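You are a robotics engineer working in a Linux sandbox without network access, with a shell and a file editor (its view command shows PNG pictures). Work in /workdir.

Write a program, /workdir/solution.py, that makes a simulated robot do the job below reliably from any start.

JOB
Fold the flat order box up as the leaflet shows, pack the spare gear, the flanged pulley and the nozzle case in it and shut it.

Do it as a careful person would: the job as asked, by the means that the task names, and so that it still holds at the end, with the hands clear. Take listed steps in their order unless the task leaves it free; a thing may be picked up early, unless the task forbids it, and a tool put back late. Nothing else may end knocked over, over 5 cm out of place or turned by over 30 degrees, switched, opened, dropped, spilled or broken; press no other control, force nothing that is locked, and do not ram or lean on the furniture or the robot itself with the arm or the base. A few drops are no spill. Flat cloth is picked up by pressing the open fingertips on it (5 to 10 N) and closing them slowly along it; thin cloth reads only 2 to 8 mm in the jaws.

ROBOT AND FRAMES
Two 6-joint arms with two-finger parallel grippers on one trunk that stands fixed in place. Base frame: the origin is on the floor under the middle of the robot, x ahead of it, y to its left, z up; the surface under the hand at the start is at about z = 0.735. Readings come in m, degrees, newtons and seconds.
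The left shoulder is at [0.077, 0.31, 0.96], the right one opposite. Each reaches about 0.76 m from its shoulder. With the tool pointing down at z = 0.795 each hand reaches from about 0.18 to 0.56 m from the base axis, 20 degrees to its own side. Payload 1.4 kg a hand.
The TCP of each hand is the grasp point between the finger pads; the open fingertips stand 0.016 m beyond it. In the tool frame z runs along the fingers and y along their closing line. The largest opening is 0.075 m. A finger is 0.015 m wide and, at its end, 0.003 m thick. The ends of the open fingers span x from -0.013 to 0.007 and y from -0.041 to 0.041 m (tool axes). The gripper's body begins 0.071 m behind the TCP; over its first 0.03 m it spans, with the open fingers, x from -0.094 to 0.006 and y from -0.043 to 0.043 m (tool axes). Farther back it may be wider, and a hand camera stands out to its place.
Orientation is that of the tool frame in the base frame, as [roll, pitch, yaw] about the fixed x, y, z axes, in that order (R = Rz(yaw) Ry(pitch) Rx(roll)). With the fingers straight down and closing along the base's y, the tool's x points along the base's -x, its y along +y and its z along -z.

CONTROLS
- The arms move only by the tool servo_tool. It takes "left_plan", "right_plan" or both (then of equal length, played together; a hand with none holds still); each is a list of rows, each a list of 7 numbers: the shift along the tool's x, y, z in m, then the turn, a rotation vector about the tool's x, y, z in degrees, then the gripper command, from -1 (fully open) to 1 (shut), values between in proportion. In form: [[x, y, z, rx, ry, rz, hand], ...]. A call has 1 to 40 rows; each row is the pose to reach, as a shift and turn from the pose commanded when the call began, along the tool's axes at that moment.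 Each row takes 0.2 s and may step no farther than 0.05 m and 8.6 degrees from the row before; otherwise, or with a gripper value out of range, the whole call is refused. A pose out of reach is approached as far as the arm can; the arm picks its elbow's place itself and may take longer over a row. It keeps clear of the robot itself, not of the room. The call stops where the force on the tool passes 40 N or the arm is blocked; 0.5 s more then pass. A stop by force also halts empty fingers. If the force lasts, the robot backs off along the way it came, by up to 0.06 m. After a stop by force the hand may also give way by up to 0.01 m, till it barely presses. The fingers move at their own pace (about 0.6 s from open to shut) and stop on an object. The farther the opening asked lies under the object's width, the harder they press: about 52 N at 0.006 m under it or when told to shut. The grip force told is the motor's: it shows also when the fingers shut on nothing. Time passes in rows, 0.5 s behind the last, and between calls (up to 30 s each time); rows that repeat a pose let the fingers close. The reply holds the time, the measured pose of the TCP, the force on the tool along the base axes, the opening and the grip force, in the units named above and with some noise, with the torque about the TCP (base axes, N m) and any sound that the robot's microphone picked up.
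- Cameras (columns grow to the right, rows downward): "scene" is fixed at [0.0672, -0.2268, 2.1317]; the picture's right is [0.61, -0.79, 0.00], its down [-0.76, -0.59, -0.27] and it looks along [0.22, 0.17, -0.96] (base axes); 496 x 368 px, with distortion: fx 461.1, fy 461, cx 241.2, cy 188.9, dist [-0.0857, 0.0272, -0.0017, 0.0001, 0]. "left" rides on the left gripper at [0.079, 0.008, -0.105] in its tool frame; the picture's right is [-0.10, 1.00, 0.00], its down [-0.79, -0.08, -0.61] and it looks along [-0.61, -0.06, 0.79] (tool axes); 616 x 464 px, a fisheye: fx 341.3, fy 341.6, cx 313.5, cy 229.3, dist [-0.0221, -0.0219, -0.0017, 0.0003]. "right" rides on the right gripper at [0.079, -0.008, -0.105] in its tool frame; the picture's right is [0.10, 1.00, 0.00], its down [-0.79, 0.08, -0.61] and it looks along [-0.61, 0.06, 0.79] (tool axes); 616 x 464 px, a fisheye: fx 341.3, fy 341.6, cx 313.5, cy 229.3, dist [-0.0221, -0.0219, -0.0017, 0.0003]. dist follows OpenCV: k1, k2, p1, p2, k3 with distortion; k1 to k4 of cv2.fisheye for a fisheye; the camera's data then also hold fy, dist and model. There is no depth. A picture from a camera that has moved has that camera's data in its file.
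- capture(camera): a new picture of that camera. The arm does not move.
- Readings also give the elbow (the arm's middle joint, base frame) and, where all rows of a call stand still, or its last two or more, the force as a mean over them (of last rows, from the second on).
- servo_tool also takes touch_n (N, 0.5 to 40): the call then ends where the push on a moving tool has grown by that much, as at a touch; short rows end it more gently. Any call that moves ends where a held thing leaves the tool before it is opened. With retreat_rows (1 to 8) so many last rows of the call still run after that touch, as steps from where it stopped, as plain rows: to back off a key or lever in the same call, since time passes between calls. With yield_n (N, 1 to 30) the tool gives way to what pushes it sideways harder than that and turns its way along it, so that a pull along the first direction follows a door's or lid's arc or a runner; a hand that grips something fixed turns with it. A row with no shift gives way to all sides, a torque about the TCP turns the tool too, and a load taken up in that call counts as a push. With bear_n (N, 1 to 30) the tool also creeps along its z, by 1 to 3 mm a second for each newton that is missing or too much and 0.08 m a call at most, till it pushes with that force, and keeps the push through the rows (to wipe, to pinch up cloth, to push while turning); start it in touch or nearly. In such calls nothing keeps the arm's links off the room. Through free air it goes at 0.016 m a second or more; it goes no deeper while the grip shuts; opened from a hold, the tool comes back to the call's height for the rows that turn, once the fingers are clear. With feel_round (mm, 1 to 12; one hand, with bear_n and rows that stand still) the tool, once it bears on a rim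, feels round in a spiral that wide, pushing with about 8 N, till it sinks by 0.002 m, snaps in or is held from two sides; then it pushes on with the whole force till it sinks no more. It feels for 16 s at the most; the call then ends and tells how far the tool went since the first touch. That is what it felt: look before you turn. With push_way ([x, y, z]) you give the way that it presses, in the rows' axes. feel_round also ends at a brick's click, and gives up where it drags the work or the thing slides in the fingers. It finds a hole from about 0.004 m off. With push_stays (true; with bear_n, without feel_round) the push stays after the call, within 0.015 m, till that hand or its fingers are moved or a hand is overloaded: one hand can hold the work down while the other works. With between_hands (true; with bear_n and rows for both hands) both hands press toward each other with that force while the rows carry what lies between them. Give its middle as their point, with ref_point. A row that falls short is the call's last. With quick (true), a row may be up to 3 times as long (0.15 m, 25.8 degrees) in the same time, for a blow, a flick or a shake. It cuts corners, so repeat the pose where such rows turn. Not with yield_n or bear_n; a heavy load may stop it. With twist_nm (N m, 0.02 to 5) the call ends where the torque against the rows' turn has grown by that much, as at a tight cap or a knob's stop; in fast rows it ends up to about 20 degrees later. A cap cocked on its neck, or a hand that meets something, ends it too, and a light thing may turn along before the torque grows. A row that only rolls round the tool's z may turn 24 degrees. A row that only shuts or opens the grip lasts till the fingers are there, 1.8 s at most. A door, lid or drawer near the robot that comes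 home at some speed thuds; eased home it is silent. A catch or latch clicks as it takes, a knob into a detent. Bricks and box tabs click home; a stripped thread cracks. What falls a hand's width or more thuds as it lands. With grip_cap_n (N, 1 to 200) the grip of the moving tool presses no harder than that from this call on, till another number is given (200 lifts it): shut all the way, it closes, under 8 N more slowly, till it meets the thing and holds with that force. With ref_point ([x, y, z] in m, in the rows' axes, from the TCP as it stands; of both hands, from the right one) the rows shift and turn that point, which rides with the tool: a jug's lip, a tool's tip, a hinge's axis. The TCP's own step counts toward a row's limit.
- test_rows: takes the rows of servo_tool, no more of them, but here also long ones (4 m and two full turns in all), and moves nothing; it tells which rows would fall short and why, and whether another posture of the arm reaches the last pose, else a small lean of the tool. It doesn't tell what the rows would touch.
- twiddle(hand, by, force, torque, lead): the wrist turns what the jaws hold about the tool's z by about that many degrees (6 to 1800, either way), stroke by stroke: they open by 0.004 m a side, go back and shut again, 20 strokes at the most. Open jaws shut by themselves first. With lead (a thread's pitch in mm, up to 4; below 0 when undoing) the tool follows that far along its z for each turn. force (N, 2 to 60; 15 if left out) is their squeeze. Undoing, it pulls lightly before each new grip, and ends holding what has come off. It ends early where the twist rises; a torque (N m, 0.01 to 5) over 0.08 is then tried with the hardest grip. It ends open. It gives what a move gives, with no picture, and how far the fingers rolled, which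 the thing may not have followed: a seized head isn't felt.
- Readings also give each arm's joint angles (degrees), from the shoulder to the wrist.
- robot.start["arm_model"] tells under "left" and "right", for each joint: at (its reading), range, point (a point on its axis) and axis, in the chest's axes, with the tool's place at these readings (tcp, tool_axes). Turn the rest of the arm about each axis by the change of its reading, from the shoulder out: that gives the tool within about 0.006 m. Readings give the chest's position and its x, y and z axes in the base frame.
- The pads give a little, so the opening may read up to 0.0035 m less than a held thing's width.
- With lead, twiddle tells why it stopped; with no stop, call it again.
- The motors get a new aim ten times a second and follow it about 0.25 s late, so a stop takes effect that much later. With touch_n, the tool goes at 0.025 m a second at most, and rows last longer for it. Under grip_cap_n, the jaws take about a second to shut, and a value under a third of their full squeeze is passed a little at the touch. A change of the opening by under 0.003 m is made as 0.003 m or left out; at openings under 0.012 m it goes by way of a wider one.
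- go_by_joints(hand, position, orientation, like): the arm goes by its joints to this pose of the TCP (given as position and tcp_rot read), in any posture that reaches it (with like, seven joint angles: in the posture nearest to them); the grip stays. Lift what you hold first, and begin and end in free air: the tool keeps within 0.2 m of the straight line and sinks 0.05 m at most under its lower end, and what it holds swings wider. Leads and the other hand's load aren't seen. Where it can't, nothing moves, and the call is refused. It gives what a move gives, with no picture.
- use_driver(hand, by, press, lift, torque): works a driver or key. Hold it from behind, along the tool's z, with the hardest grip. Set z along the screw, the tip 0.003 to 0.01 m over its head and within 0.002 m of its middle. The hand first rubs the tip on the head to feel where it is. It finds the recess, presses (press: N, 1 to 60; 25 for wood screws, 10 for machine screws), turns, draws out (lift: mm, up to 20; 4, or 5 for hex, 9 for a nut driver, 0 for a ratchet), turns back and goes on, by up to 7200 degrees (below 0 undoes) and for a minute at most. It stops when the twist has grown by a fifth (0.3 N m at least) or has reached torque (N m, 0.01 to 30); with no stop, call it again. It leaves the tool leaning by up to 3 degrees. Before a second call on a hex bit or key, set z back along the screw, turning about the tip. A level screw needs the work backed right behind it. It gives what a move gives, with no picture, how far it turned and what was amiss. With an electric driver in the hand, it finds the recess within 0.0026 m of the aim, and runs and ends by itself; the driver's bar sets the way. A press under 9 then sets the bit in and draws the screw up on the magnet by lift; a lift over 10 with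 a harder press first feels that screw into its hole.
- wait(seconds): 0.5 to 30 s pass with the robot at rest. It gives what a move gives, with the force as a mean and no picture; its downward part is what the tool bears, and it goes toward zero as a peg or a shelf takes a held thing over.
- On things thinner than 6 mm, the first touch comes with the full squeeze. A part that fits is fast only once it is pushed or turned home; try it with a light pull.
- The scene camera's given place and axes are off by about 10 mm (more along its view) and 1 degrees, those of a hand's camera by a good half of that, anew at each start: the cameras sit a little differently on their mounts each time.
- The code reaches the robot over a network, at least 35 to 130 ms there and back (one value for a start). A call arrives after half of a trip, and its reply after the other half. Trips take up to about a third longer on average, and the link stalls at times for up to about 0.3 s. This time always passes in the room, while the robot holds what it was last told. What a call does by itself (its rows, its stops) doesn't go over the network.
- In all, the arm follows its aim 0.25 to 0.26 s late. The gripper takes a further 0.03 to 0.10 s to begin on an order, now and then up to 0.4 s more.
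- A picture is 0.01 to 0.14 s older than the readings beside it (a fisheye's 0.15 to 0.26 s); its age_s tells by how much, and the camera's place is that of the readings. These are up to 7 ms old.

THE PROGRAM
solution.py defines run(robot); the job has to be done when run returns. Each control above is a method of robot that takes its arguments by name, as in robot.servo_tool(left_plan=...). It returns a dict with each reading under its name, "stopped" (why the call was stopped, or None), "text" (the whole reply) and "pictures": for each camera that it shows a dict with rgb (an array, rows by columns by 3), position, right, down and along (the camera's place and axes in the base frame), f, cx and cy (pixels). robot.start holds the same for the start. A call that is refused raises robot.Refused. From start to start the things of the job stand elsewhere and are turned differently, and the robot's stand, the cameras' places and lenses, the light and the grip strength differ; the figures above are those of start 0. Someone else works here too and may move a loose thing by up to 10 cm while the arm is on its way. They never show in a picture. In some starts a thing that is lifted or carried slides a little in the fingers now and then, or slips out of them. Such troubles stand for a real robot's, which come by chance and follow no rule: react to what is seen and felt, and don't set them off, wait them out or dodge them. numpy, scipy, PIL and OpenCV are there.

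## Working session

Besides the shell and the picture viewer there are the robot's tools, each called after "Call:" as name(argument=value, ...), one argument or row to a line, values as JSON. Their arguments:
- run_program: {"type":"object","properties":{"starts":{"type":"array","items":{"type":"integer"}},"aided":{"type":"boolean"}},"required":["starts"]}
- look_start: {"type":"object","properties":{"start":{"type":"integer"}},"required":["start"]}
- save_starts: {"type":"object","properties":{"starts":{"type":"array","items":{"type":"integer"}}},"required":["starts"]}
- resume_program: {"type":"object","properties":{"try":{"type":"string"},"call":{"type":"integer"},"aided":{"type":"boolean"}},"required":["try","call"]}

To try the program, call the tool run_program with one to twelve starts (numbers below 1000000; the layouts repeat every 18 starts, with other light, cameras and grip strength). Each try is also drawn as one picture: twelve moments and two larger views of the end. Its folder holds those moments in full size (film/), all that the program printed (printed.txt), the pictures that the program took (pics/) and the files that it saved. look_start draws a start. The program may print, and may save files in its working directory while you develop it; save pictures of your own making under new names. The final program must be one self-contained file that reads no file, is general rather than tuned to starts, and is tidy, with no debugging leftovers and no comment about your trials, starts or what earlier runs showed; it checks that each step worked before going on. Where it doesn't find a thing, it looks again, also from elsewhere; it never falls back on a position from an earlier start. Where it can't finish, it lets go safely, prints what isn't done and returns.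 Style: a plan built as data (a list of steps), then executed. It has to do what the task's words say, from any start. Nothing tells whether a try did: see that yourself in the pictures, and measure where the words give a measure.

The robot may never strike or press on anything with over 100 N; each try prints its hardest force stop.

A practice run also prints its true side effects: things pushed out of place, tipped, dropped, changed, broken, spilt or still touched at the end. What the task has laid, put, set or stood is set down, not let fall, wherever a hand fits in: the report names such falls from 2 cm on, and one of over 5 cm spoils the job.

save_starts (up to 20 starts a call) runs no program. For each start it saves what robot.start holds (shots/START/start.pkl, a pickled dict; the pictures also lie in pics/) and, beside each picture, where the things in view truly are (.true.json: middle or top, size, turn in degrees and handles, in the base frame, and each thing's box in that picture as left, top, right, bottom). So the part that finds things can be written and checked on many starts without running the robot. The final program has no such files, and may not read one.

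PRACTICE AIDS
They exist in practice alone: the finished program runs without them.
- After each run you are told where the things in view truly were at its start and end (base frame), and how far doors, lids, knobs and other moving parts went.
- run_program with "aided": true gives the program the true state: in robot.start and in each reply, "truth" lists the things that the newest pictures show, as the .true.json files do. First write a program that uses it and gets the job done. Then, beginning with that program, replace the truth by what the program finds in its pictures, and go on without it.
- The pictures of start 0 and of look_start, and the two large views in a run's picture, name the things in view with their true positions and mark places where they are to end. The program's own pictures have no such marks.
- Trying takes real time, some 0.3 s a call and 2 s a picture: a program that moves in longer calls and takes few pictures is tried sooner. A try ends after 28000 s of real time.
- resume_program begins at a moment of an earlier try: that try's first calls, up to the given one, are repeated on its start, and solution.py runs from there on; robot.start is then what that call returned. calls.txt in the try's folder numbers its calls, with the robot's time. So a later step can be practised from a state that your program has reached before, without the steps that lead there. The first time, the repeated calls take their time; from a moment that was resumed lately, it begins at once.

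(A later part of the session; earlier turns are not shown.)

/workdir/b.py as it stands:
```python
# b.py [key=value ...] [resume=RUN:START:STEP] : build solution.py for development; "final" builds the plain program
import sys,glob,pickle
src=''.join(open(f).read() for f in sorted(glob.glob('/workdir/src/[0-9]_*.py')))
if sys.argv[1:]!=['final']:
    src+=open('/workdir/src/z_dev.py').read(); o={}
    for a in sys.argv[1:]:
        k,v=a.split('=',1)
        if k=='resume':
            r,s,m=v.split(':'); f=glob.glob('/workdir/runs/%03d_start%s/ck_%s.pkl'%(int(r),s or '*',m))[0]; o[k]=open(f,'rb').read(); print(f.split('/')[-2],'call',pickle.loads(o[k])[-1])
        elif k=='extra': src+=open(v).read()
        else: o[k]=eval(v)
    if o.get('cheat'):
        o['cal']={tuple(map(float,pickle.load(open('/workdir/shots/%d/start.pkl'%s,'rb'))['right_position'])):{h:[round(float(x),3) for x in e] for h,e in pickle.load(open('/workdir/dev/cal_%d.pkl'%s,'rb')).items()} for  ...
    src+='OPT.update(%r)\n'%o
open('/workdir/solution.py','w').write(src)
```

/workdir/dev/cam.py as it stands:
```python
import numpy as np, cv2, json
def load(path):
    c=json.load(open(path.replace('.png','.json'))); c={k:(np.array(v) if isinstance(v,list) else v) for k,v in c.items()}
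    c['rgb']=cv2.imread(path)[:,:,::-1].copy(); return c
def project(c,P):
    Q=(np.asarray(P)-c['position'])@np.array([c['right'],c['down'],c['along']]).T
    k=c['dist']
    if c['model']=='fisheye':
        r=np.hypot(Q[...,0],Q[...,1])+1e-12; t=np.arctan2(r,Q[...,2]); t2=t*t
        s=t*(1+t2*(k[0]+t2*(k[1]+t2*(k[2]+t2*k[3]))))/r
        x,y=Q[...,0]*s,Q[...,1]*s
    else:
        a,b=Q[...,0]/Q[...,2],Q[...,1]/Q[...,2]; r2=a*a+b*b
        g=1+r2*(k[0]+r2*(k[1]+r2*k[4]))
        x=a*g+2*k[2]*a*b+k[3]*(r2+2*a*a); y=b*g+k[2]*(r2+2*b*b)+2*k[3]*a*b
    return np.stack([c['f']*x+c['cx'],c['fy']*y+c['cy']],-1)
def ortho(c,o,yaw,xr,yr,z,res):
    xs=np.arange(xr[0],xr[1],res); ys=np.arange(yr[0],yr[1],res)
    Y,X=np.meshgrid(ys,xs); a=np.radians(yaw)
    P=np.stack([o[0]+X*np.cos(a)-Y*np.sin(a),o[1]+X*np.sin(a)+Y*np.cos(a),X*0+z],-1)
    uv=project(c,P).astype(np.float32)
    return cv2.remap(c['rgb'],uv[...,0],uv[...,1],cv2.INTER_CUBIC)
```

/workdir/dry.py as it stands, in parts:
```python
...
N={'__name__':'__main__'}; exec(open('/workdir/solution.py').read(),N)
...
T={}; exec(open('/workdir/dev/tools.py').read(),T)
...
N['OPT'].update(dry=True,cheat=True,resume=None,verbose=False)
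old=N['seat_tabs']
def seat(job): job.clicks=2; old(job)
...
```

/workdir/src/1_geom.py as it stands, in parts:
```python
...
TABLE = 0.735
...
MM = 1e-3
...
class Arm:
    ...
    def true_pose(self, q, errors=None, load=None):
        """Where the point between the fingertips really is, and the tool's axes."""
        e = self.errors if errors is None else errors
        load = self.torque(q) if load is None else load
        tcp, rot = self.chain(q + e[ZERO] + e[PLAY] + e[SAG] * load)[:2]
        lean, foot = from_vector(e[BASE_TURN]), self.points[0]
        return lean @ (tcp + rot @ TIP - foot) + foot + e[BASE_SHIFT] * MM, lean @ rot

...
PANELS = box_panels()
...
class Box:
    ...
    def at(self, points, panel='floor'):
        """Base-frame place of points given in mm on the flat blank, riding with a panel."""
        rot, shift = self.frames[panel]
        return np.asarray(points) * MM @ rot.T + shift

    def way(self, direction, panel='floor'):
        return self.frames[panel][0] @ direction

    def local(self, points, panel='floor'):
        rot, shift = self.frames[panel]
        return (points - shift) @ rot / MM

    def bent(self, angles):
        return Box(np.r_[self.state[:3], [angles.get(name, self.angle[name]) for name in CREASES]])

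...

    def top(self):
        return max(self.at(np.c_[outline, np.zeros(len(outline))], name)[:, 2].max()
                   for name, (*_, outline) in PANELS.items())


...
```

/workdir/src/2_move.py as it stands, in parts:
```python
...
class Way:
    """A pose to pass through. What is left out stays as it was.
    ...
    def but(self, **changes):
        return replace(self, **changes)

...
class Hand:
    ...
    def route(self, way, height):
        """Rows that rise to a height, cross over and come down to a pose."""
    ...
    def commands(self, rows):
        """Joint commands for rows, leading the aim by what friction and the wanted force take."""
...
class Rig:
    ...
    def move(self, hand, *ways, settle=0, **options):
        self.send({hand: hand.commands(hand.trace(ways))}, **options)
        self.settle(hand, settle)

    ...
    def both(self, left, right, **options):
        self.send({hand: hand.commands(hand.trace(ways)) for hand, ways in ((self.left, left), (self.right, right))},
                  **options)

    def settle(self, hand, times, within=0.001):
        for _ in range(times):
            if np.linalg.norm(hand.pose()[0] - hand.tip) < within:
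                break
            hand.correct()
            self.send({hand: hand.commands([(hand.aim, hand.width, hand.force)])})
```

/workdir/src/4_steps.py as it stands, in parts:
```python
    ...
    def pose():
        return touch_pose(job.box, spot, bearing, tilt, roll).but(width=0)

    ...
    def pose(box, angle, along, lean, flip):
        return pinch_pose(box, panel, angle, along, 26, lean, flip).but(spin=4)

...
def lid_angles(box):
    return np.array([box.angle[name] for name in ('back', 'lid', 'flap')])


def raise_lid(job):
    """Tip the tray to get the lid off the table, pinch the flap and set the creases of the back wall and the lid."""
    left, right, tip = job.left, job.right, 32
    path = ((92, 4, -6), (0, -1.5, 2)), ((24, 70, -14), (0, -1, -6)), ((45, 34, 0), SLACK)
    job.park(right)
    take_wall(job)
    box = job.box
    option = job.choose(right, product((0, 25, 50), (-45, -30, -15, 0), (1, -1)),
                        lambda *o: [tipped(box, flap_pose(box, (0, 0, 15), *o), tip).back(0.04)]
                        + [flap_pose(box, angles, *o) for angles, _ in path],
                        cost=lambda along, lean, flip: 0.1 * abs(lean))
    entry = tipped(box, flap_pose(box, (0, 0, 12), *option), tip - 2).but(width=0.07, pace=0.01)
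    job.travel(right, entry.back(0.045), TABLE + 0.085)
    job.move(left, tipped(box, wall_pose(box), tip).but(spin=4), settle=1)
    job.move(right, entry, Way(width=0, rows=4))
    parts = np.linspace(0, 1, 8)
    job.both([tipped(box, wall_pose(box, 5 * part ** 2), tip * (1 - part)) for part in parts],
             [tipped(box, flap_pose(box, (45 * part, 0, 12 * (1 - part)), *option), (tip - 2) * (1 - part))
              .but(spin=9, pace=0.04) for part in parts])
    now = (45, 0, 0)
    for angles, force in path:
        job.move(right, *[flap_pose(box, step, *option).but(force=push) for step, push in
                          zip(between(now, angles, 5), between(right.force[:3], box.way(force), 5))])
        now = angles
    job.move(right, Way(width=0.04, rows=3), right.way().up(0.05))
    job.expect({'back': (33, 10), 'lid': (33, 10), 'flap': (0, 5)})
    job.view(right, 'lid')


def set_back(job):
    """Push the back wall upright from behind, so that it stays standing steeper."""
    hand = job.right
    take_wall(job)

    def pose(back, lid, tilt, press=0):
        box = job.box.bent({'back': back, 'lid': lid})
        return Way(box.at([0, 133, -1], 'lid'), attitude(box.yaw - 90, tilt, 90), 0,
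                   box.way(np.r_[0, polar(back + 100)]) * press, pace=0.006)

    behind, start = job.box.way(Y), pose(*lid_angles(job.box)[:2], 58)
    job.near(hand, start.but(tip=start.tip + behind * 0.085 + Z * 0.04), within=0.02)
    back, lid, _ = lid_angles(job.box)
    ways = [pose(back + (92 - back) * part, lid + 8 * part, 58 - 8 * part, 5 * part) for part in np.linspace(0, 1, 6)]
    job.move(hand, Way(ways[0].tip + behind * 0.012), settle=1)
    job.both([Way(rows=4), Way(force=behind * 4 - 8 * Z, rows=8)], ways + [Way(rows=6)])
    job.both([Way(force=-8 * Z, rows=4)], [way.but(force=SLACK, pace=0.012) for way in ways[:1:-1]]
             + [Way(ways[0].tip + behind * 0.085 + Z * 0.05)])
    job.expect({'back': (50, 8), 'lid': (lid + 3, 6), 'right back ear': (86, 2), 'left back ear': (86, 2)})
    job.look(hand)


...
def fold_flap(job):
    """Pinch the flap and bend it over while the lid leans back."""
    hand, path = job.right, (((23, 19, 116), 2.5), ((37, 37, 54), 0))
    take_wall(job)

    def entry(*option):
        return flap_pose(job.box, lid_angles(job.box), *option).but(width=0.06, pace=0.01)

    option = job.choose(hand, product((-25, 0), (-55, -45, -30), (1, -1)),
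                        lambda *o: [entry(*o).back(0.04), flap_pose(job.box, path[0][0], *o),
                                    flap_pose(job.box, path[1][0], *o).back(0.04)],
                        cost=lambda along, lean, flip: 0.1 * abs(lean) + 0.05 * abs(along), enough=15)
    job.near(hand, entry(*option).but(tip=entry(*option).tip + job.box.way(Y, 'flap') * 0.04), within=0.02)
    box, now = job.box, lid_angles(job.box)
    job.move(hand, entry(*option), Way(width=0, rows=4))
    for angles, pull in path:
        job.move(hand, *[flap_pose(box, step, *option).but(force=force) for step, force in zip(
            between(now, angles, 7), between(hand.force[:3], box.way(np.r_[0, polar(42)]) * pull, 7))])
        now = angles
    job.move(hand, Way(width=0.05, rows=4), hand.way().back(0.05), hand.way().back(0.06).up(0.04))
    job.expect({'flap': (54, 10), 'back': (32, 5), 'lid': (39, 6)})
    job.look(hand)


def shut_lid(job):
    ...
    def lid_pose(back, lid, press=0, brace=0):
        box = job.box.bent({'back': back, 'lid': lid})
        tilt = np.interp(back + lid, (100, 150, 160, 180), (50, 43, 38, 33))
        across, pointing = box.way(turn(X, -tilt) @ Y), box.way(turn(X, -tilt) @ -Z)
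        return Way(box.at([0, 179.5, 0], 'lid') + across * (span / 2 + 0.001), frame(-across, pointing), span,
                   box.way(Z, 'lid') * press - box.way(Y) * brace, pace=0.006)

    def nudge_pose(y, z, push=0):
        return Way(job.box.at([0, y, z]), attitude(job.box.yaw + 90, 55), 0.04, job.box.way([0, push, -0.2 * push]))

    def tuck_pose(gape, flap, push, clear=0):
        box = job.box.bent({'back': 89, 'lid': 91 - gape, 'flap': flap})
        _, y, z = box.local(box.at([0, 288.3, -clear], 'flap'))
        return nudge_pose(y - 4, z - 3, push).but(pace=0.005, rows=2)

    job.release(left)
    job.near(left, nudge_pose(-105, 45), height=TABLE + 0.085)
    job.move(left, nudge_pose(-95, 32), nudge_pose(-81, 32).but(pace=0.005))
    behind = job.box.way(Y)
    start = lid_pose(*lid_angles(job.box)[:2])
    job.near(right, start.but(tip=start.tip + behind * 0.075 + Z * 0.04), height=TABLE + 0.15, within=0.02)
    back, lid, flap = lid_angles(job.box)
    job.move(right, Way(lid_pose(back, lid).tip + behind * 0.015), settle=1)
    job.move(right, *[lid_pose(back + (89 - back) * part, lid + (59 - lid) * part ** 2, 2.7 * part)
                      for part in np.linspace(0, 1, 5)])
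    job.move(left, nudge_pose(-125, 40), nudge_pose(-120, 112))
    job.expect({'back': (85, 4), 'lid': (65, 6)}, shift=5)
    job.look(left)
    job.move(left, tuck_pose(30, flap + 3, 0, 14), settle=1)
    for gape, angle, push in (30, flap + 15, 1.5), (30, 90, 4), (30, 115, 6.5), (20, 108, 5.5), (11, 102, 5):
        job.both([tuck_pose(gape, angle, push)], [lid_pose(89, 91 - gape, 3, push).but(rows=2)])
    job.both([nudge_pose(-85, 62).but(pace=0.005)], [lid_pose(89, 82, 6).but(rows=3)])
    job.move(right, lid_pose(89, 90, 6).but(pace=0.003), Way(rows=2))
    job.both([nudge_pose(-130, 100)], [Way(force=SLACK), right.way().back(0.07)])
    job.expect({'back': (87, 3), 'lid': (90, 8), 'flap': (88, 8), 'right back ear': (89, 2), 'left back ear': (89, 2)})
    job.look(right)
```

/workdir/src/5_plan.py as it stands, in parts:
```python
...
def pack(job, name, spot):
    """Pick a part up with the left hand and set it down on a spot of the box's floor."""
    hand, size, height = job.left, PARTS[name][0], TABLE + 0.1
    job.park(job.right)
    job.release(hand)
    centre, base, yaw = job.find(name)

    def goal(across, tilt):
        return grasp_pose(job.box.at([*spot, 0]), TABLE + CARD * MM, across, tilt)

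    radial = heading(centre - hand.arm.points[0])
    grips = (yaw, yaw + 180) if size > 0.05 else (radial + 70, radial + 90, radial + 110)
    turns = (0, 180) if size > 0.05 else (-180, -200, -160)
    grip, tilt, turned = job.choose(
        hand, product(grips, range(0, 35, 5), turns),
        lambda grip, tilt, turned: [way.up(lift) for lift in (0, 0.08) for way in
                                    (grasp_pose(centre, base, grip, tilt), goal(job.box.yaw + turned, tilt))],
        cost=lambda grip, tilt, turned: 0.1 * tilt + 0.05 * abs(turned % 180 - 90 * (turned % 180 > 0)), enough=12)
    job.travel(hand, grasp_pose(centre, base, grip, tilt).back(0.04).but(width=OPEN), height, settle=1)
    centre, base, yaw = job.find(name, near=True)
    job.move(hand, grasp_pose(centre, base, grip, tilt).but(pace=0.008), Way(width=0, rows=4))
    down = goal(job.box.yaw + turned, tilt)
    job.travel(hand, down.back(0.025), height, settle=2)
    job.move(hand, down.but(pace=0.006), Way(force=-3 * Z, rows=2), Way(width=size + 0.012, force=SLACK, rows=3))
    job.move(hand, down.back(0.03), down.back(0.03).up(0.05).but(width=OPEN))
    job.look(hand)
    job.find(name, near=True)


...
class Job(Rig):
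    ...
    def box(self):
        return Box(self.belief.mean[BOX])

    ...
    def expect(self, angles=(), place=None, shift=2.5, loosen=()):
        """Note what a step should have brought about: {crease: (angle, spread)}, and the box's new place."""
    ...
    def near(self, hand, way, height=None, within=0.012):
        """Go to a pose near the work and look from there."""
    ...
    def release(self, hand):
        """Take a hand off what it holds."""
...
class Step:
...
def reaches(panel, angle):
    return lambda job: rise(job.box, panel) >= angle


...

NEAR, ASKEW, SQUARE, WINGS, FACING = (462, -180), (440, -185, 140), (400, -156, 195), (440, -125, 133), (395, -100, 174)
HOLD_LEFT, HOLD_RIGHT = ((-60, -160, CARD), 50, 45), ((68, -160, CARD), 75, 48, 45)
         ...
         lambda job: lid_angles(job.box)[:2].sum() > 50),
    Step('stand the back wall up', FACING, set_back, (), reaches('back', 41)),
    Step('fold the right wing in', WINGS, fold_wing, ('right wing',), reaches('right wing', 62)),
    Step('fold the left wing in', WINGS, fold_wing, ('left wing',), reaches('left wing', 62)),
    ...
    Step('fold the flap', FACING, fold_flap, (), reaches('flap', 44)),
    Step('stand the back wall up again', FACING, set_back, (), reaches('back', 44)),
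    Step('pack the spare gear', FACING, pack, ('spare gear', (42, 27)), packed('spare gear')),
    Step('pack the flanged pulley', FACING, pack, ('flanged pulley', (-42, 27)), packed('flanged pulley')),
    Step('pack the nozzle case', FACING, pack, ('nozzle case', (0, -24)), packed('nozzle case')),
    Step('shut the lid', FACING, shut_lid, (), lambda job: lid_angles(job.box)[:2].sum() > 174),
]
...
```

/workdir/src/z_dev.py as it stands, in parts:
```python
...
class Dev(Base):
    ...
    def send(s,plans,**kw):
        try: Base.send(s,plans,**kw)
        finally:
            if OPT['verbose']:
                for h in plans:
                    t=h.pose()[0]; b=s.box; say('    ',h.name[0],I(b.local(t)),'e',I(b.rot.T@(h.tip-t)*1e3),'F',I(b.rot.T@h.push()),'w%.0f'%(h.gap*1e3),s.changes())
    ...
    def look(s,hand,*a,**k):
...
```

```bash
cd /workdir; cat dev/fit0.py | cut -c1-240 | head -90; cat dev/cal3.py | cut -c1-240 | head -70
```

```text
import sys,glob; sys.path.insert(0,'/workdir/dev')
from cam import *
from kin import *
from scipy.optimize import least_squares
from scipy.ndimage import gaussian_filter1d
np.set_printoptions(precision=4,suppress=True,linewidth=200)
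def mir(L): return L+[[(-x,y) for x,y in l][::-1] for l in L]
CREASE=[[(-.088,y),(.088,y)] for y in (-.0765,.0765,.1245)]+[[(-.08,.2665),(.08,.2665)]]+mir([[(.0915,-.07),(.0915,.07)],[(.098,-.073),(.136,-.073)],[(.098,.0735),(.136,.0735)],[(.087,.135),(.087,.255)]])
OUT=[[(-.032,-.1777),(.032,-.1777)],[(.068,.305),(-.068,.305)]]+mir([[(.036,-.1815),(.066,-.1815)],[(.07,-.1777),(.085,-.1777)],[(.0867,-.175),(.089,-.137)],[(.097,-.1324),(.128,-.1324),(.1382,-.113),(.1382,-.075)],[(.1394,-.072),(.1394,.07
def samples(L,step):
    P=[];T=[]
    for l in L:
        for a,b in zip(l[:-1],l[1:]):
            a,b=np.array(a),np.array(b); d=np.linalg.norm(b-a); n=max(1,int(round(d/step)))
            for k in range(n): P.append(a+(b-a)*(k+.5)/n); T.append((b-a)/d)
    P=np.array(P);T=np.array(T)
    return np.c_[P,np.full(len(P),.003)],np.c_[T,0*T[:,0]],np.c_[T[:,1],-T[:,0],0*T[:,0]]
def feats(c):
    L=np.log(cv2.GaussianBlur(c['rgb'].astype(np.float32),(0,0),0.7)+3)
    ch=L[...,0]-L[...,2]; g=L.mean(-1)
    ref=np.percentile(ch[ch>0.3],50) if (ch>0.3).any() else 1
    ok=cv2.erode(((ch>0.45*ref)&(L[...,1]-L[...,2]>0.12)).astype(np.uint8),np.ones((3,3)))
    return np.dstack([ch,g,ok]).astype(np.float32)
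def withpose(c,p,R):
    d=dict(c); d['position']=p; d['right'],d['down'],d['along']=R.T; return d
def match(c,F,P,T,N,kind,rng,half=0.004):
    st=max(rng/24,0.0004); s=np.arange(-rng-0.005,rng+0.005+1e-9,st); t=np.linspace(-half,half,5)
    Q=P[:,None,None]+s[None,:,None,None]*N[:,None,None]+t[None,None,:,None]*T[:,None,None]
    uv=project(c,Q).astype(np.float32).reshape(len(P),-1,2)
    V=cv2.remap(F,uv[...,0],uv[...,1],cv2.INTER_LINEAR).reshape(len(P),len(s),5,3)
    ok=V[...,2].min(2)>0.99; V=V.mean(2)
    if kind=='out': r=gaussian_filter1d(V[...,0],max(0.001/st,1),1,order=1)*max(0.001/st,1)*2.5; thr=0.04
    else: r=gaussian_filter1d(V[...,1],0.0015/st,1,order=2)*(0.0015/st)**2*3; thr=0.025
    k=int(0.003/st)+1; ok=cv2.erode(ok.astype(np.uint8),np.ones((1,2*k+1)))>0
    r=r*ok; w=(np.abs(s)<=rng)*np.exp(-0.5*(s/rng)**2)
    i=np.clip((r*w).argmax(1),1,len(s)-2); a=np.arange(len(P)); r0,r1,r2=r[a,i-1],r[a,i],r[a,i+1]
    good=(r1>thr)&(r1>=r0)&(r1>=r2)&(r0>0)&(r2>0)
    off=s[i]+st*0.5*(r0-r2)/np.minimum(r0-2*r1+r2,-1e-9)
    return good,off,ok[:,len(s)//2]
def fit(c,F,p,R,ranges=(0.03,0.02,0.012,0.007,0.004,0.003),model=None,prior=(0.02,0.08)):
    S=model or [('out',samples(OUT,0.008)),('cr',samples(CREASE,0.008))]
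    p0,R0=p,R
    for rng in ranges:
        cc=withpose(c,p,R); A=[];U=[];Nn=[];vis=0
        for kind,(P,T,N) in S:
            if kind=='cr' and rng>0.025: continue
            g,off,v=match(cc,F,P,T,N,kind,rng); vis+=v.sum()
            Q=P[g]+N[g]*off[g,None]; u=project(cc,Q); t=project(cc,Q+T[g]*1e-4)-u; t/=np.linalg.norm(t,axis=1)[:,None]
            A.append(P[g]);U.append(u);Nn.append(np.c_[t[:,1],-t[:,0]])
        A,U,Nn=map(np.vstack,(A,U,Nn))
        def res(x):
            RR=Rot.from_rotvec(x[3:]).as_matrix()@R
            return np.r_[((project(withpose(c,p+x[:3],RR),A)-U)*Nn).sum(1),(p+x[:3]-p0)/prior[0]*sc,Rot.from_matrix(RR@R0.T).as_rotvec()/prior[1]*sc]
        sc=max(0.7,rng*300)
        o=least_squares(res,np.zeros(6),loss='cauchy',f_scale=sc,x_scale=[.01]*3+[.03]*3)
        p,R=p+o.x[:3],Rot.from_rotvec(o.x[3:]).as_matrix()@R
    r=o.fun[:-6]
    return p,R,dict(n=len(r),vis=vis,inl=int((np.abs(r)<1.5).sum()),med=float(np.median(np.abs(r))) if len(r) else 9,A=A,U=U,N=Nn,H=o.jac.T@o.jac)
def boxpose(T):
    T={t['name'][15:]:t for t in T if t['name'].startswith('flat order box')}
    loc={'':(0,0),'right side':(.1155,0),'left side':(-.1155,0),'front wall':(0,-.1005),'back wall':(0,.1005),'lid':(0,.1953),'inner wall':(0,-.1548),'lid flap':(0,.2866),'wall top':(0,-.1278)}
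    A=np.array([v for k,v in loc.items() if k in T]);B=np.array([T[k]['centre'][:2] for k in loc if k in T])
    a=A@[1,1j];b=B@[1,1j]; r=((b-b.mean())*np.conj(a-a.mean())).sum(); r/=abs(r); c=b.mean()-r*a.mean()
    return np.array([c.real,c.imag,0.735]),np.degrees(np.angle(r))
def data(run):
    log=pickle.load(open(run+'/log.pkl','rb')); files=[x for x in sorted(glob.glob(run+'/pics/*.png')) if '/000_' not in x]
    sn=[e for e in log if e[0]=='snap']; assert len(sn)==len(files)
    T={}
    for e in sn:
        for t in e[3]['truth']: T[t['name']]=t
    return sn,files,boxpose(T.values())
if __name__=='__main__':
  for run in sorted(glob.glob('/workdir/runs/012_*')):
    sn,files,(c0,yaw)=data(run); B=rod([0,0,1],np.radians(yaw)); out=[]; print(run,c0,yaw)
    for e,f in zip(sn,files):
        if e[1]=='scene': continue
        c=load(f); F=feats(c); Rc=Rot.from_matrix(np.array([c['right'],c['down'],c['along']]).T).as_matrix()
        pn,Rn=B.T@(c['position']-c0),B.T@Rc
        p,R,i=fit(c,F,pn,Rn)
        out.append((e[1],f,p,R,i))
        print(e[1][0],f[-13:-10],i['vis'],i['n'],i['inl'],'%.2f'%i['med'],np.round(Rn.T@(p-pn)*1e3,1),np.round(Rot.from_matrix(Rn.T@R).as_rotvec(degrees=True),1))
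    pickle.dump(out,open(run+'/fits.pkl','wb'))
# offline calibration of a start from its 012 run -> dev/cal_S.pkl
import sys; sys.path.insert(0,'/workdir/dev')
import kfit, glob, pickle
from a_geom import *
from scipy.optimize import least_squares
np.set_printoptions(precision=2,suppress=True,linewidth=200)
def tips(pic,arm,img):
    L=np.log(cv2.GaussianBlur(img.astype(np.float32),(0,0),0.6)+3); ch=L[...,0]-L[...,2]; out=[]
    mp,mR=arm.true_mount(ERROR_MEAN)
    for s in (1,-1):
        u=project(pic,(np.array([0.0045,s*0.0395,0])-mp)@mR).round().astype(int)
        w=cv2.resize(ch[u[1]-35:u[1]+55,u[0]-45:u[0]+45],None,fx=4,fy=4,interpolation=cv2.INTER_CUBIC)
        lo,hi=np.percentile(w,5),np.percentile(w,60); m=(w<(lo+hi)/2).astype(np.uint8)
        n,lab,st,_=cv2.connectedComponentsWithStats(m); k=1+st[1:,4].argmax(); yy,xx=np.nonzero(lab==k)
        top=yy.min(); sel=yy<top+8
        out.append([(xx[sel].mean()+.5)/4-.5+u[0]-45,(top+1)/4-.5+u[1]-35])
    return np.array(out)
for run in sorted(glob.glob('/workdir/runs/012_*')):
    S=run.split('start')[-1]; st=pickle.load(open('/workdir/shots/%s/start.pkl'%S,'rb')); cal={}
    for h in HANDS:
        a0,D,c0,B=kfit.loadrun(run,h); arm=Arm(st,h); pic=st['pictures'][h]
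        U=np.array([tips(pic,arm,d['c']['rgb']) for d in D if d['w']>0.07]); u=np.median(U,0)
        for d in D:
            p,R=lens_pose(d['c']); Rm=R@arm.mount[1].T; d['q']=arm.solve(p-Rm@arm.mount[0],Rm,d['q'])[0]; d['g']=arm.torque(d['q'])
        def errs(e):
            mp,mR=arm.true_mount(e); E=[]
            for d in D:
                t,R=arm.true_pose(d['q'],e,d['g']); Rt=d['R']@mR.T
                E.append(np.r_[(t-(d['p']-Rt@mp))*1e3,to_vector(R@Rt.T)])
            return np.array(E)
        def tres(e):
            mp,mR=arm.true_mount(e); return (project(pic,(np.array([[0.0045,0.0395,0],[0.0045,-0.0395,0]])-mp)@mR)-u).ravel()
        for wt in (0,2):
            o=least_squares(lambda e:np.r_[(errs(e)*[1,1,1,3,3,3]).ravel(),(e-ERROR_MEAN)/ERROR_SPREAD,tres(e)*wt],ERROR_MEAN,loss='soft_l1')
            print(S,h,wt,errs(o.x).std(0),'zero',o.x[ZERO],'lens',o.x[LENS_SHIFT],o.x[LENS_TURN],tres(o.x),np.median(np.abs(U-u),0).ravel() if wt else '')
        cal[h]=o.x
    pickle.dump(cal,open('/workdir/dev/cal_%s.pkl'%S,'wb'))
```

```bash
cd /workdir; python3 - <<'E'
s=open('src/1_geom.py').read()
s=s.replace("""    def top(self):
        return max(self.at(np.c_[outline, np.zeros(len(outline))], name)[:, 2].max()
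                   for name, (*_, outline) in PANELS.items())
""","""    def corners(self):
        return np.vstack([self.at(np.c_[outline, np.zeros(len(outline))], name)
                          for name, (*_, outline) in PANELS.items()])

    def top(self):
        return self.corners()[:, 2].max()
""")
open('src/1_geom.py','w').write(s)
s=open('src/4_steps.py').read()
s=s.replace('''def raise_lid(job):''','''def behind_lid(box, way):
    """A pose drawn back so far that the hand can come down to it behind the standing lid."""
    rear = box.local(box.corners())[:, 1].max() - box.local(way.tip)[1]
    return way.but(tip=way.tip + box.way(Y) * max(0.075, rear * MM + 0.03 + way.width / 2) + Z * 0.04)


def raise_lid(job):''')
s=s.replace("""    behind, start = job.box.way(Y), pose(*lid_angles(job.box)[:2], 58)
    job.near(hand, start.but(tip=start.tip + behind * 0.085 + Z * 0.04), within=0.02)
    back, lid, _ = lid_angles(job.box)
""","""    job.near(hand, behind_lid(job.box, pose(*lid_angles(job.box)[:2], 58)), within=0.02)
    behind, (back, lid, _) = job.box.way(Y), lid_angles(job.box)
""")
s=s.replace("""             + [Way(ways[0].tip + behind * 0.085 + Z * 0.05)])""","""             + [behind_lid(job.box, ways[0]).but(pace=0.02)])""")
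s=s.replace("""    behind = job.box.way(Y)
    start = lid_pose(*lid_angles(job.box)[:2])
    job.near(right, start.but(tip=start.tip + behind * 0.075 + Z * 0.04), height=TABLE + 0.15, within=0.02)
    back, lid, flap = lid_angles(job.box)
""","""    job.near(right, behind_lid(job.box, lid_pose(*lid_angles(job.box)[:2])), height=TABLE + 0.15, within=0.02)
    behind, (back, lid, flap) = job.box.way(Y), lid_angles(job.box)
""")
open('src/4_steps.py','w').write(s)
s=open('dry.py').read()
s=s.replace("old=N['seat_tabs']","""def watch(f):
    def g(job,hand,way,height,settle=0):
        rows=hand.route(way,height); worst={}; b=job.box
        for q,w,_ in rows:
            t,R=hand.arm.true_pose(q)
            for k,d in T['clear'](b,t,R,max(w,0.001),8).items():
                if k[1]!='table': worst[k]=min(worst.get(k,99),d)
        if worst: N['say']('   ** travel',hand.name[0],{'%s/%s'%k:round(d) for k,d in worst.items()})
        job.send({hand:hand.commands(rows)}); job.settle(hand,settle)
    return g
N['Rig'].travel=watch(N['Rig'].travel)
if len(sys.argv)>2: exec(sys.argv[2],N)
old=N['seat_tabs']""")
open('dry.py','w').write(s)
E
python3 b.py cheat=1 verbose=1; timeout 300 python3 dry.py 7 2>&1 | tail -26;  python3 b.py cheat=1 verbose=1 resume=74:7:14
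```

```text
00 start the right side  # right 20 0,0,120,0 # right 24 -45,-15,1 # right 23 -45,-15,1
01 start the left side  # right 15 42,0,0,-1 # right 25 0,0,-1 ** travel r {'f+1/right side': 5} # right 25 0,0,-1
02 fold the left side up  # right 15 80,0,0,-1 # right 20 0,0,0,1
03 fold the right side up  # right 20 0,-10,0,-1
04 fold the right front ear in ** call 72 apart 20
05 fold the right back ear in 
06 fold the left back ear in 
07 fold the left front ear in 
08 start the inner wall  # right 25 -18,0,1
09 curl the inner wall up 
10 lift the front wall  ** call 110 apart 22
11 roll the front wall over th ** call 119 apart 18 ** call 120 apart 13 ** call 121 apart 18 ** call 122 apart 17 ** call 123 apart 20 ** call 124 apart 20 ** call 125 apart 21 ** call 126 apart 20
12 press the tabs home  ** call 131 apart 19 # left 18 180,20,90
13 raise the back wall and the # right 18 50,-45,1 ** call 146 apart 22
14 stand the back wall up 
15 fold the right wing in  # right 9 0,-1 ** call 159 apart 11 ** call 160 apart 12
16 fold the left wing in  # right 15 0,1
17 set the left wing 
18 set the right wing 
19 fold the flap  # right 14 0,-55,1
20 stand the back wall up agai ** travel r {'f+1/flap': -5, 'f-1/flap': -2, 'f+1/lid': -2, 'f-1/lid': -1}
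21 pack the spare gear  # left 12 49,15,-180 ** travel l {'body/flap': -18, 'body/lid': 7, 'wrist/flap': 3, 'body/right wing': -4}
22 pack the flanged pulley  # left 12 51,30,-180 ** travel l {'body/flap': -7} ** travel l {'body/left wing': 5}
23 pack the nozzle case  # left 12 88,25,180
24 shut the lid  LEFT []
074_start7 call 242
```

```bash
cd /workdir; python3 - <<'E'
s=open('src/5_plan.py').read()
s=s.replace("""    Step('stand the back wall up', FACING, set_back, (), reaches('back', 41)),
""","")
s=s.replace("""    Step('stand the back wall up again', FACING, set_back, (), reaches('back', 44)),
""","")
s=s.replace("""    Step('shut the lid'""","""    Step('stand the back wall up', FACING, set_back, (), reaches('back', 42)),
    Step('shut the lid'""")
s=s.replace("PARTS[name][0], TABLE + 0.1","PARTS[name][0], TABLE + 0.085")
open('src/5_plan.py','w').write(s)
s=open('src/4_steps.py').read()
s=s.replace("((37, 37, 54), 0))","((35, 33, 54), 0))").replace("'back': (32, 5), 'lid': (39, 6)","'back': (31, 5), 'lid': (34, 6)")
open('src/4_steps.py','w').write(s)
E
python3 b.py cheat=1 verbose=1
for v in "26,26" "33,33" "38,40"; do echo $v; timeout 300 python3 dry.py 7 "
_e=Job.expect
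def _x(s,angles=(),*a,**k):
    if 'back' in angles and angles['back'][0]<40: angles=dict(angles,back=(($v)[0],5),lid=(($v)[1],5))
    return _e(s,angles,*a,**k)
Job.expect=_x" 2>&1 | tail -10; done
```

```text
26,26
14 fold the right wing in  # right -19 0,-1
15 fold the left wing in  # right 15 15,1
16 set the left wing 
17 set the right wing 
18 fold the flap  # right 15 -25,-55,1
19 pack the spare gear  # left 12 49,15,-180
20 pack the flanged pulley  # left 12 51,30,-180
21 pack the nozzle case  # left 12 88,25,180
22 stand the back wall up 
23 shut the lid  LEFT []
33,33
14 fold the right wing in  # right 15 0,-1
15 fold the left wing in  # right 15 15,1
16 set the left wing 
17 set the right wing 
18 fold the flap  # right 15 -25,-55,1
19 pack the spare gear  # left 12 49,15,-180
20 pack the flanged pulley  # left 12 51,30,-180
21 pack the nozzle case  # left 12 88,25,180
22 stand the back wall up 
23 shut the lid  LEFT []
38,40
14 fold the right wing in  # right 15 8,-1 ** travel r {'f+1/flap': 6}
15 fold the left wing in  # right 15 8,1
16 set the left wing 
17 set the right wing 
18 fold the flap  # right 15 -25,-55,1
19 pack the spare gear  # left 12 49,15,-180 ** travel l {'body/right wing': 3}
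20 pack the flanged pulley  # left 12 51,30,-180
21 pack the nozzle case  # left 12 88,25,180
22 stand the back wall up 
23 shut the lid  LEFT []
```

```bash
cd /workdir; sed -i "s/((24, 70, -14), (0, -1, -6)), ((45, 34, 0), SLACK)/((23, 74, -14), (0, -1, -6)), ((45, 36, 0), SLACK)/; s/job.expect({'back': (33, 10), 'lid': (33, 10), 'flap': (0, 5)})/job.expect({'back': (32, 8), 'lid': (35, 8), 'flap': (0, 5)})/" src/4_steps.py; sed -i "s/(440, -125, 133)/(450, -120, 133)/" src/5_plan.py; python3 b.py cheat=1 verbose=1
for v in "26,28" "38,40"; do echo $v; timeout 300 python3 dry.py 7 "
_e=Job.expect
def _x(s,angles=(),*a,**k):
    if 'back' in angles and angles['back'][0]<40: angles=dict(angles,back=(($v)[0],5),lid=(($v)[1],5))
    return _e(s,angles,*a,**k)
Job.expect=_x" 2>&1 | tail -10 | head -5; done; python3 b.py cheat=1 verbose=1 resume=68:7:13
```

```text
26,28
14 fold the right wing in  # right -12 0,-1
15 fold the left wing in  # right 15 15,1
16 set the left wing 
17 set the right wing 
18 fold the flap  # right 15 -25,-55,1
38,40
14 fold the right wing in  # right 15 8,-1
15 fold the left wing in  # right 15 8,1
16 set the left wing 
17 set the right wing 
18 fold the flap  # right 15 -25,-55,1
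068_start7 call 225
```

Call:
resume_program(
  try="068_start7",
  call=225,
  aided=true,
)

```text
start 7: the program ran to its end; ended at 772 s after 179 calls; force stops 0; side effects: order box flap is still touched; picture: runs/075_start7/film.png
truly, at the start (base frame, m): flat order box middle [0.505, -0.191, 0.736], turned 164.0 degrees; spare gear middle [0.437, 0.154, 0.754], turned -96.0 degrees; flat order box inside top [0.505, -0.193, 0.738], turned 164.0 degrees; flanged pulley middle [0.52, 0.145, 0.754], turned -96.0 degrees; nozzle case middle [0.602, 0.135, 0.754], turned -92.0 degrees; flat order box right side middle [0.394, -0.16, 0.736], turned to 0.0 degrees (shut 90.0, open 0.0); order board middle [0.515, 0.145, 0.74], turned -96.0 degrees; flat order box right back ear middle [0.367, -0.256, 0.736], turned to 0.0 degrees (shut 90.0, open 0.0); flat order box right front ear middle [0.423, -0.061, 0.736], turned to -0.0 degrees (shut 90.0, open 0.0); flat order box right lid wing middle [0.349, -0.354, 0.736], turned to 0.0 degrees (shut 90.0, open 0.0); flat order box back wall middle [0.478, -0.288, 0.736], turned to -0.0 degrees (shut 90.0, open 0.0); flat order box front wall middle [0.533, -0.095, 0.736], turned to -0.0 degrees (shut 90.0, open 0.0); flat order box wall top middle [0.541, -0.068, 0.736], turned to -0.0 degrees (shut 90.0, open 0.0); flat order box inner wall middle [0.548, -0.042, 0.736], turned to 0.0 degrees (shut 90.0, open 0.0); flat order box lid middle [0.451, -0.38, 0.736], turned to 0.0 degrees (shut 90.0, open 0.0); flat order box left side middle [0.617, -0.223, 0.736], turned to 0.0 degrees (shut 90.0, open 0.0)
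truly, at the end (base frame, m): flat order box middle [0.413, -0.071, 0.736], turned 176.0 degrees; flat order box inside top [0.412, -0.073, 0.738], turned 176.0 degrees; flanged pulley middle [0.453, -0.097, 0.746], turned -150.0 degrees; nozzle case middle [0.416, -0.038, 0.746], turned 177.0 degrees; flat order box lid flap middle [0.418, -0.007, 0.805], turned to 86.5 degrees (shut 90.0, open 0.0); flat order box wall top middle [0.418, 0.002, 0.785], turned to 90.1 degrees (shut 90.0, open 0.0); flat order box right front ear middle [0.356, 0.007, 0.761], turned to 89.6 degrees (shut 90.0, open 0.0); flat order box front wall middle [0.419, 0.006, 0.761], turned to 89.4 degrees (shut 90.0, open 0.0); flat order box inner wall middle [0.418, -0.002, 0.761], turned to 89.0 degrees (shut 90.0, open 0.0); flat order box lid middle [0.412, -0.082, 0.804], turned to 78.2 degrees (shut 90.0, open 0.0); flat order box right lid wing middle [0.326, -0.068, 0.787], turned to 91.4 degrees (shut 90.0, open 0.0); flat order box right side middle [0.321, -0.064, 0.761], turned to 89.3 degrees (shut 90.0, open 0.0); flat order box left lid wing middle [0.499, -0.081, 0.787], turned to 90.6 degrees (shut 90.0, open 0.0); flat order box right back ear middle [0.342, -0.139, 0.761], turned to 89.3 degrees (shut 90.0, open 0.0); flat order box back wall middle [0.407, -0.149, 0.761], turned to 85.8 degrees (shut 90.0, open 0.0); order board middle [0.515, 0.145, 0.74], turned -96.0 degrees
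truly, parts that move: flat order box right side turns from 90 (shut) to 0 (open) degrees: 0 at the start, 0 to 89.3 on the way, 89.3 at the end; flat order box right back ear turns from 90 (shut) to 0 (open) degrees: 0 at the start, 0 to 105 on the way, 89.3 at the end; flat order box right front ear turns from 90 (shut) to 0 (open) degrees: -0 at the start, -0 to 90 on the way, 89.6 at the end; flat order box right lid wing turns from 90 (shut) to 0 (open) degrees: 0 at the start, 0 to 172 on the way, 91.4 at the end; flat order box back wall turns from 90 (shut) to 0 (open) degrees: -0 at the start, -0 to 89.8 on the way, 85.8 at the end; flat order box front wall turns from 90 (shut) to 0 (open) degrees: -0 at the start, -0 to 90.5 on the way, 89.4 at the end; flat order box wall top turns from 90 (shut) to 0 (open) degrees: -0 at the start, -0 to 91.2 on the way, 90.1 at the end; flat order box inner wall turns from 90 (shut) to 0 (open) degrees: 0 at the start, 0 to 90 on the way, 89 at the end
```

```bash
cd /workdir; cat runs/075_start7/log.txt | sed -n '10,150p' | grep -v "^     l .* w\(41\|42\|59\|75\) $"
```

```text
     l 1,-71,22 e -1,-2,0 F 0,0,-4 w9 @401,-155,193 l=20 fl=0 
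     r 50,229,148 e 0,-4,2 F 1,0,2 w2 
     r 50,60,213 e 0,0,-2 F -5,-2,-5 w2 b=78 fl=-8 rbe=89 
     r 48,108,179 e 2,-2,1 F 4,-2,-1 w2 l=80 fl=-11 rbe=82 
     r 50,135,193 e 0,0,2 F 7,-1,10 w2 l=48 fl=-1 rbe=84 
     r 51,134,244 e -1,2,2 F 6,-1,8 w40 b=32 
  look r  34,32,0
14 fold the right wing in (call 242, 496s) 
     l -117,-59,23 e -2,-1,-1 F 0,0,-8 w9 @448,-122,132 
   # right 14 8,-1
     r 122,176,160 e -1,-1,5 F -2,-3,-5 w60 l=36 
  look r  35,32,0
     r 115,156,119 e 0,1,6 F -1,-2,-5 w2 
     r 65,147,127 e -4,1,3 F -2,2,9 w2 @444,-122,130 l=34 fl=-14 rw=152 
     r 87,132,185 e -2,-1,6 F 0,0,3 w15 fl=0 rw=79 
  look r  35,28,0
15 fold the left wing in (call 251, 520s) 
   # right 15 15,1
     r -127,182,162 e 0,0,0 F -2,1,5 w60 
  look r  35,28,0
     r -115,164,121 e 0,-1,1 F 0,0,3 w2 
     r -59,157,124 e -2,-4,3 F -2,-2,-2 w2 l=38 fl=-17 lw=156 
     r -84,139,187 e -2,-1,3 F 1,0,1 w15 l=35 fl=-2 rbe=83 lw=81 
  look r  31,30,-2
16 set the left wing (call 259, 539s) 
     r -111,184,162 e -2,0,0 F 0,2,7 w46 
  look r  31,30,-2
     r -70,167,120 e 1,-2,0 F 0,2,7 w6 l=37 lw=172 
     r -110,163,176 e -2,0,1 F 0,4,9 w47 l=32 lw=95 
  look r  29,27,-1
17 set the right wing (call 266, 554s) 
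     r 113,200,148 e -1,-1,4 F -2,-6,-8 w47 
  look r  29,27,-1
     r 67,176,112 e 2,-1,2 F -2,-6,-10 w7 @450,-123,133 rw=159 
     r 113,174,165 e -1,-1,5 F 0,-1,-1 w44 l=33 rw=88 
  look r  29,30,-1
     r 113,194,151 e -1,-1,5 F -2,-6,-9 w44 
  look r  29,30,-1
     r 67,172,114 e 1,0,2 F -2,-5,-9 w5 rw=172 
     r 112,169,169 e 0,0,4 F 0,-1,-2 w44 l=32 rw=96 
  look r  27,29,-1
18 fold the flap (call 281, 587s) 
     r -99,351,218 e -3,0,-3 F 0,0,-1 w75 b=24 
     l 99,-33,22 e 3,1,0 F 1,0,-8 w9 @401,-100,174 
   # right 15 -25,-55,1
     r -23,234,189 e -2,1,0 F 6,2,7 w60 
  look r  26,29,-1
     r -24,212,154 e -1,-1,1 F 3,1,4 w2 fl=1 
     r -24,209,123 e -1,-2,0 F 2,1,-1 w2 l=26 fl=116 
     r -24,160,176 e -1,-1,2 F -4,1,-5 w2 l=41 fl=55 
     r 26,139,243 e -2,2,4 F -4,2,-3 w50 l=36 
  look r  30,34,54
19 pack the spare gear (call 292, 613s) 
     r 96,350,218 e -1,2,-3 F 0,0,-3 w75 b=28 
     l 35,-72,70 e 1,0,4 F 1,-1,3 w36 @399,-96,174 
   # left 12 49,15,-180
     l -3,-260,52 e 1,-1,1 F 0,0,-3 w74 l=35 
     l -3,-260,52 e 1,-1,1 F 0,0,-1 w74 
  look l  31,31,54
     l 40,30,5 e 2,-1,1 F 0,0,0 w55 
     l 42,20,81 e 0,1,5 F 0,-1,3 w74 
  look l  31,30,54
  look l  31,30,54
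20 pack the flanged pulley (call 308, 637s) 
   # left 12 51,30,-180
     l -82,-261,51 e 1,0,-1 F -1,0,-2 w74 
     l -79,-261,48 e -1,-1,2 F 0,0,0 w74 
  look l  31,31,54
     l -42,29,7 e 0,0,0 F 0,0,0 w56 
  look l  30,31,54
  look l  30,31,54
21 pack the nozzle case (call 322, 656s) 
   # left 12 88,25,180
  look l  31,31,54
     l -3,-20,10 e 3,-2,-3 F 0,0,-1 w72 
  look l  31,30,54
  look l  31,30,54
22 stand the back wall up (call 335, 677s) 
     l 22,-72,62 e 1,-1,-1 F 0,0,-1 w40 
  look l  31,31,54
     l -1,-71,21 e 1,-2,1 F 0,0,-1 w9 @399,-99,174 
     r 2,218,71 e -2,-2,1 F -1,0,1 w0 
  look r  31,31,54
     r 1,141,29 e -1,-5,3 F 0,-2,1 w0 
     r 4,137,31 e -4,0,2 F 0,-2,1 w0 
     l 0,-71,22 e 0,-5,0 F -1,4,-10 w9 b=90 rbe=90 lbe=90 
     r 2,70,60 e -2,1,-3 F 0,-6,-3 w0 
     l -2,-73,21 e 2,-3,1 F 0,-1,-8 w9 b=42 l=38 fl=58 
     r 2,220,73 e -2,-2,0 F 0,1,2 w0 
  look r  45,34,58
23 shut the lid (call 348, 700s) 
     l 31,-75,71 e -1,-1,3 F 1,-1,2 w36 @399,-96,174 
     l 0,-103,44 e 0,-2,1 F 0,-1,1 w40 
  look l  44,34,58
     l 1,-81,31 e -1,0,1 F -1,1,-1 w40 lbe=86 
     r 1,224,100 e -1,-1,1 F 0,0,1 w70 
  look r  44,34,58
     r 1,167,58 e -1,-5,3 F 0,-2,1 w70 rbe=85 
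     r 2,163,58 e -2,0,2 F 0,-1,1 w70 
     r 3,59,50 e -3,-1,6 F 0,-1,-1 w70 b=87 l=68 rbe=89 lbe=89 
     l 0,-120,108 e 0,0,4 F 1,0,0 w40 
  look l  89,66,58
     l 1,-76,117 e -1,0,2 F 0,1,-1 w40 
     l -2,-75,120 e 2,-2,-1 F 0,0,0 w40 
     l 1,-62,106 e -1,-5,-2 F 0,1,-1 w40 b=89 
     r 3,56,48 e -3,1,6 F 0,-1,0 w70 
     l 1,-56,103 e -1,-6,-4 F 0,3,-2 w40 b=86 l=72 fl=61 
     r 3,54,48 e -3,3,6 F 0,-4,0 w70 
     l 0,-52,100 e 0,-1,-4 F -1,9,-5 w40 fl=78 
     r 3,54,48 e -3,3,6 F 0,-6,0 w70 
     l -1,-59,78 e 1,-3,-5 F 0,5,-1 w40 l=81 fl=69 
     r 3,53,45 e -3,2,3 F 0,-6,-2 w70 
     l -2,-61,66 e 2,-6,-15 F -1,7,-4 w40 @400,-98,173 l=86 fl=53 rw=95 lw=93 
     r 2,53,38 e -2,0,2 F 0,-5,-2 w70 
     l 3,-83,60 e -3,-2,2 F 0,-1,1 w40 l=88 fl=40 
     r 2,52,37 e -2,0,2 F 0,-1,-7 w70 
     r 2,51,35 e -2,1,-3 F 0,-2,-10 w70 b=89 fl=33 
     l 1,-130,95 e -1,0,5 F 1,-1,1 w40 b=67 l=58 fl=45 rbe=88 lbe=88 
     r 4,91,87 e -4,0,4 F 0,2,5 w70 
  look r  69,55,45
     l 1,-104,45 e -1,-1,0 F 0,0,-1 w40 
  look l  69,55,45
     l 1,-81,31 e -1,0,1 F -1,1,-2 w40 
     r 0,167,104 e 0,-2,2 F -1,1,3 w70 b=49 l=51 
  look r  51,48,45
     r 0,141,63 e 0,-4,3 F 0,-1,1 w70 
```

```bash
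cd /workdir; python3 - <<'E'
s=open('src/4_steps.py').read()
a=s.index("    def tuck_pose(gape"); b=s.index("    job.release(left)\n    job.near(left, nudge_pose(-105")
s=s[:a]+'''    def tuck_pose(box, push=0, clear=0):
        _, y, z = box.local(box.at([0, 305.5, 0], 'flap'))
        return nudge_pose(y - 1.5 - clear, max(59, z - 13), push).but(pace=0.005, rows=2)

'''+s[b:]
a=s.index("    job.move(left, nudge_pose(-125, 40)"); b=s.index("    job.move(right, lid_pose(89, 90, 6)")
s=s[:a]+'''    job.move(left, nudge_pose(-125, 40), nudge_pose(-140, 80))
    job.expect({'back': (87, 3), 'lid': (66, 6)}, shift=4)
    job.look(left)
    job.move(left, tuck_pose(job.box, clear=12).but(pace=0.015), settle=1)
    for angle, push in (flap + 10, 1.5), (90, 3.3), (115, 4), (135, 4.5), (110, 1.5):
        job.both([tuck_pose(job.box.bent({'flap': angle}), push)], [lid_pose(89, 59, 3 + push / 2, push).but(rows=2)])
    for lid, angle in (70, 108), (80, 103):
        job.both([tuck_pose(job.box.bent({'back': 89, 'lid': lid, 'flap': angle}), 1.5)],
                 [lid_pose(89, lid, 5, 1.5).but(rows=3)])
    job.both([nudge_pose(-90, 64).but(pace=0.008)], [lid_pose(89, 82, 6).but(rows=3)])
'''+s[b:]
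s=s.replace("job.box.way([0, push, -0.2 * push]))","job.box.way(Y) * push)")
open('src/4_steps.py','w').write(s)
E
python3 b.py cheat=1 verbose=1 resume=75:7:23
```

```text
075_start7 call 348
```

Call:
resume_program(
  try="075_start7",
  call=348,
  aided=true,
)

```text
start 7: the program ran to its end; ended at 838 s after 98 calls; force stops 0; side effects: order box lid is still touched; picture: runs/076_start7/film.png
truly, at the start (base frame, m): flat order box middle [0.505, -0.191, 0.736], turned 164.0 degrees; spare gear middle [0.437, 0.154, 0.754], turned -96.0 degrees; flat order box inside top [0.505, -0.193, 0.738], turned 164.0 degrees; flanged pulley middle [0.52, 0.145, 0.754], turned -96.0 degrees; nozzle case middle [0.602, 0.135, 0.754], turned -92.0 degrees; flat order box right side middle [0.394, -0.16, 0.736], turned to 0.0 degrees (shut 90.0, open 0.0); order board middle [0.515, 0.145, 0.74], turned -96.0 degrees; flat order box right back ear middle [0.367, -0.256, 0.736], turned to 0.0 degrees (shut 90.0, open 0.0); flat order box right front ear middle [0.423, -0.061, 0.736], turned to -0.0 degrees (shut 90.0, open 0.0); flat order box right lid wing middle [0.349, -0.354, 0.736], turned to 0.0 degrees (shut 90.0, open 0.0); flat order box back wall middle [0.478, -0.288, 0.736], turned to -0.0 degrees (shut 90.0, open 0.0); flat order box front wall middle [0.533, -0.095, 0.736], turned to -0.0 degrees (shut 90.0, open 0.0); flat order box wall top middle [0.541, -0.068, 0.736], turned to -0.0 degrees (shut 90.0, open 0.0); flat order box inner wall middle [0.548, -0.042, 0.736], turned to 0.0 degrees (shut 90.0, open 0.0); flat order box lid middle [0.451, -0.38, 0.736], turned to 0.0 degrees (shut 90.0, open 0.0); flat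 order box left side middle [0.617, -0.223, 0.736], turned to 0.0 degrees (shut 90.0, open 0.0)
truly, at the end (base frame, m): flat order box middle [0.401, -0.079, 0.736], turned 175.0 degrees; flat order box lid middle [0.394, -0.148, 0.844], turned to 52.1 degrees (shut 90.0, open 0.0); flat order box wall top middle [0.408, -0.006, 0.785], turned to 89.5 degrees (shut 90.0, open 0.0); flat order box back wall middle [0.392, -0.167, 0.758], turned to 62.2 degrees (shut 90.0, open 0.0); flat order box front wall middle [0.408, -0.003, 0.761], turned to 89.4 degrees (shut 90.0, open 0.0); flat order box inner wall middle [0.407, -0.01, 0.761], turned to 89.6 degrees (shut 90.0, open 0.0); flat order box right lid wing middle [0.311, -0.122, 0.84], turned to 94.7 degrees (shut 90.0, open 0.0); flat order box right back ear middle [0.329, -0.147, 0.761], turned to 87.5 degrees (shut 90.0, open 0.0); flat order box left back ear middle [0.458, -0.159, 0.761], turned to 87.5 degrees (shut 90.0, open 0.0); flat order box left lid wing middle [0.481, -0.139, 0.84], turned to 93.3 degrees (shut 90.0, open 0.0); flat order box lid flap middle [0.399, -0.1, 0.91], turned to 63.1 degrees (shut 90.0, open 0.0); flat order box right side middle [0.309, -0.07, 0.761], turned to 89.2 degrees (shut 90.0, open 0.0); flat order box left side middle [0.492, -0.088, 0.761], turned to 89.2 degrees (shut 90.0, open 0.0); order board middle [0.515, 0.145, 0.74], turned -96.0 degrees; leaflet middle [0.781, -0.205, 0.868], turned -97.0 degrees
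truly, parts that move: flat order box right side turns from 90 (shut) to 0 (open) degrees: 0 at the start, 0 to 89.3 on the way, 89.2 at the end; flat order box right back ear turns from 90 (shut) to 0 (open) degrees: 0 at the start, 0 to 90.1 on the way, 87.5 at the end; flat order box right front ear turns from 90 (shut) to 0 (open) degrees: -0 at the start, -0 to 89.6 on the way, 89.6 at the end; flat order box right lid wing turns from 90 (shut) to 0 (open) degrees: 0 at the start, 0 to 172 on the way, 94.7 at the end; flat order box back wall turns from 90 (shut) to 0 (open) degrees: -0 at the start, -2.4 to 90.5 on the way, 62.2 at the end; flat order box front wall turns from 90 (shut) to 0 (open) degrees: -0 at the start, -0 to 90.5 on the way, 89.4 at the end; flat order box wall top turns from 90 (shut) to 0 (open) degrees: -0 at the start, -0 to 91.2 on the way, 89.5 at the end; flat order box inner wall turns from 90 (shut) to 0 (open) degrees: 0 at the start, 0 to 90.4 on the way, 89.6 at the end
```

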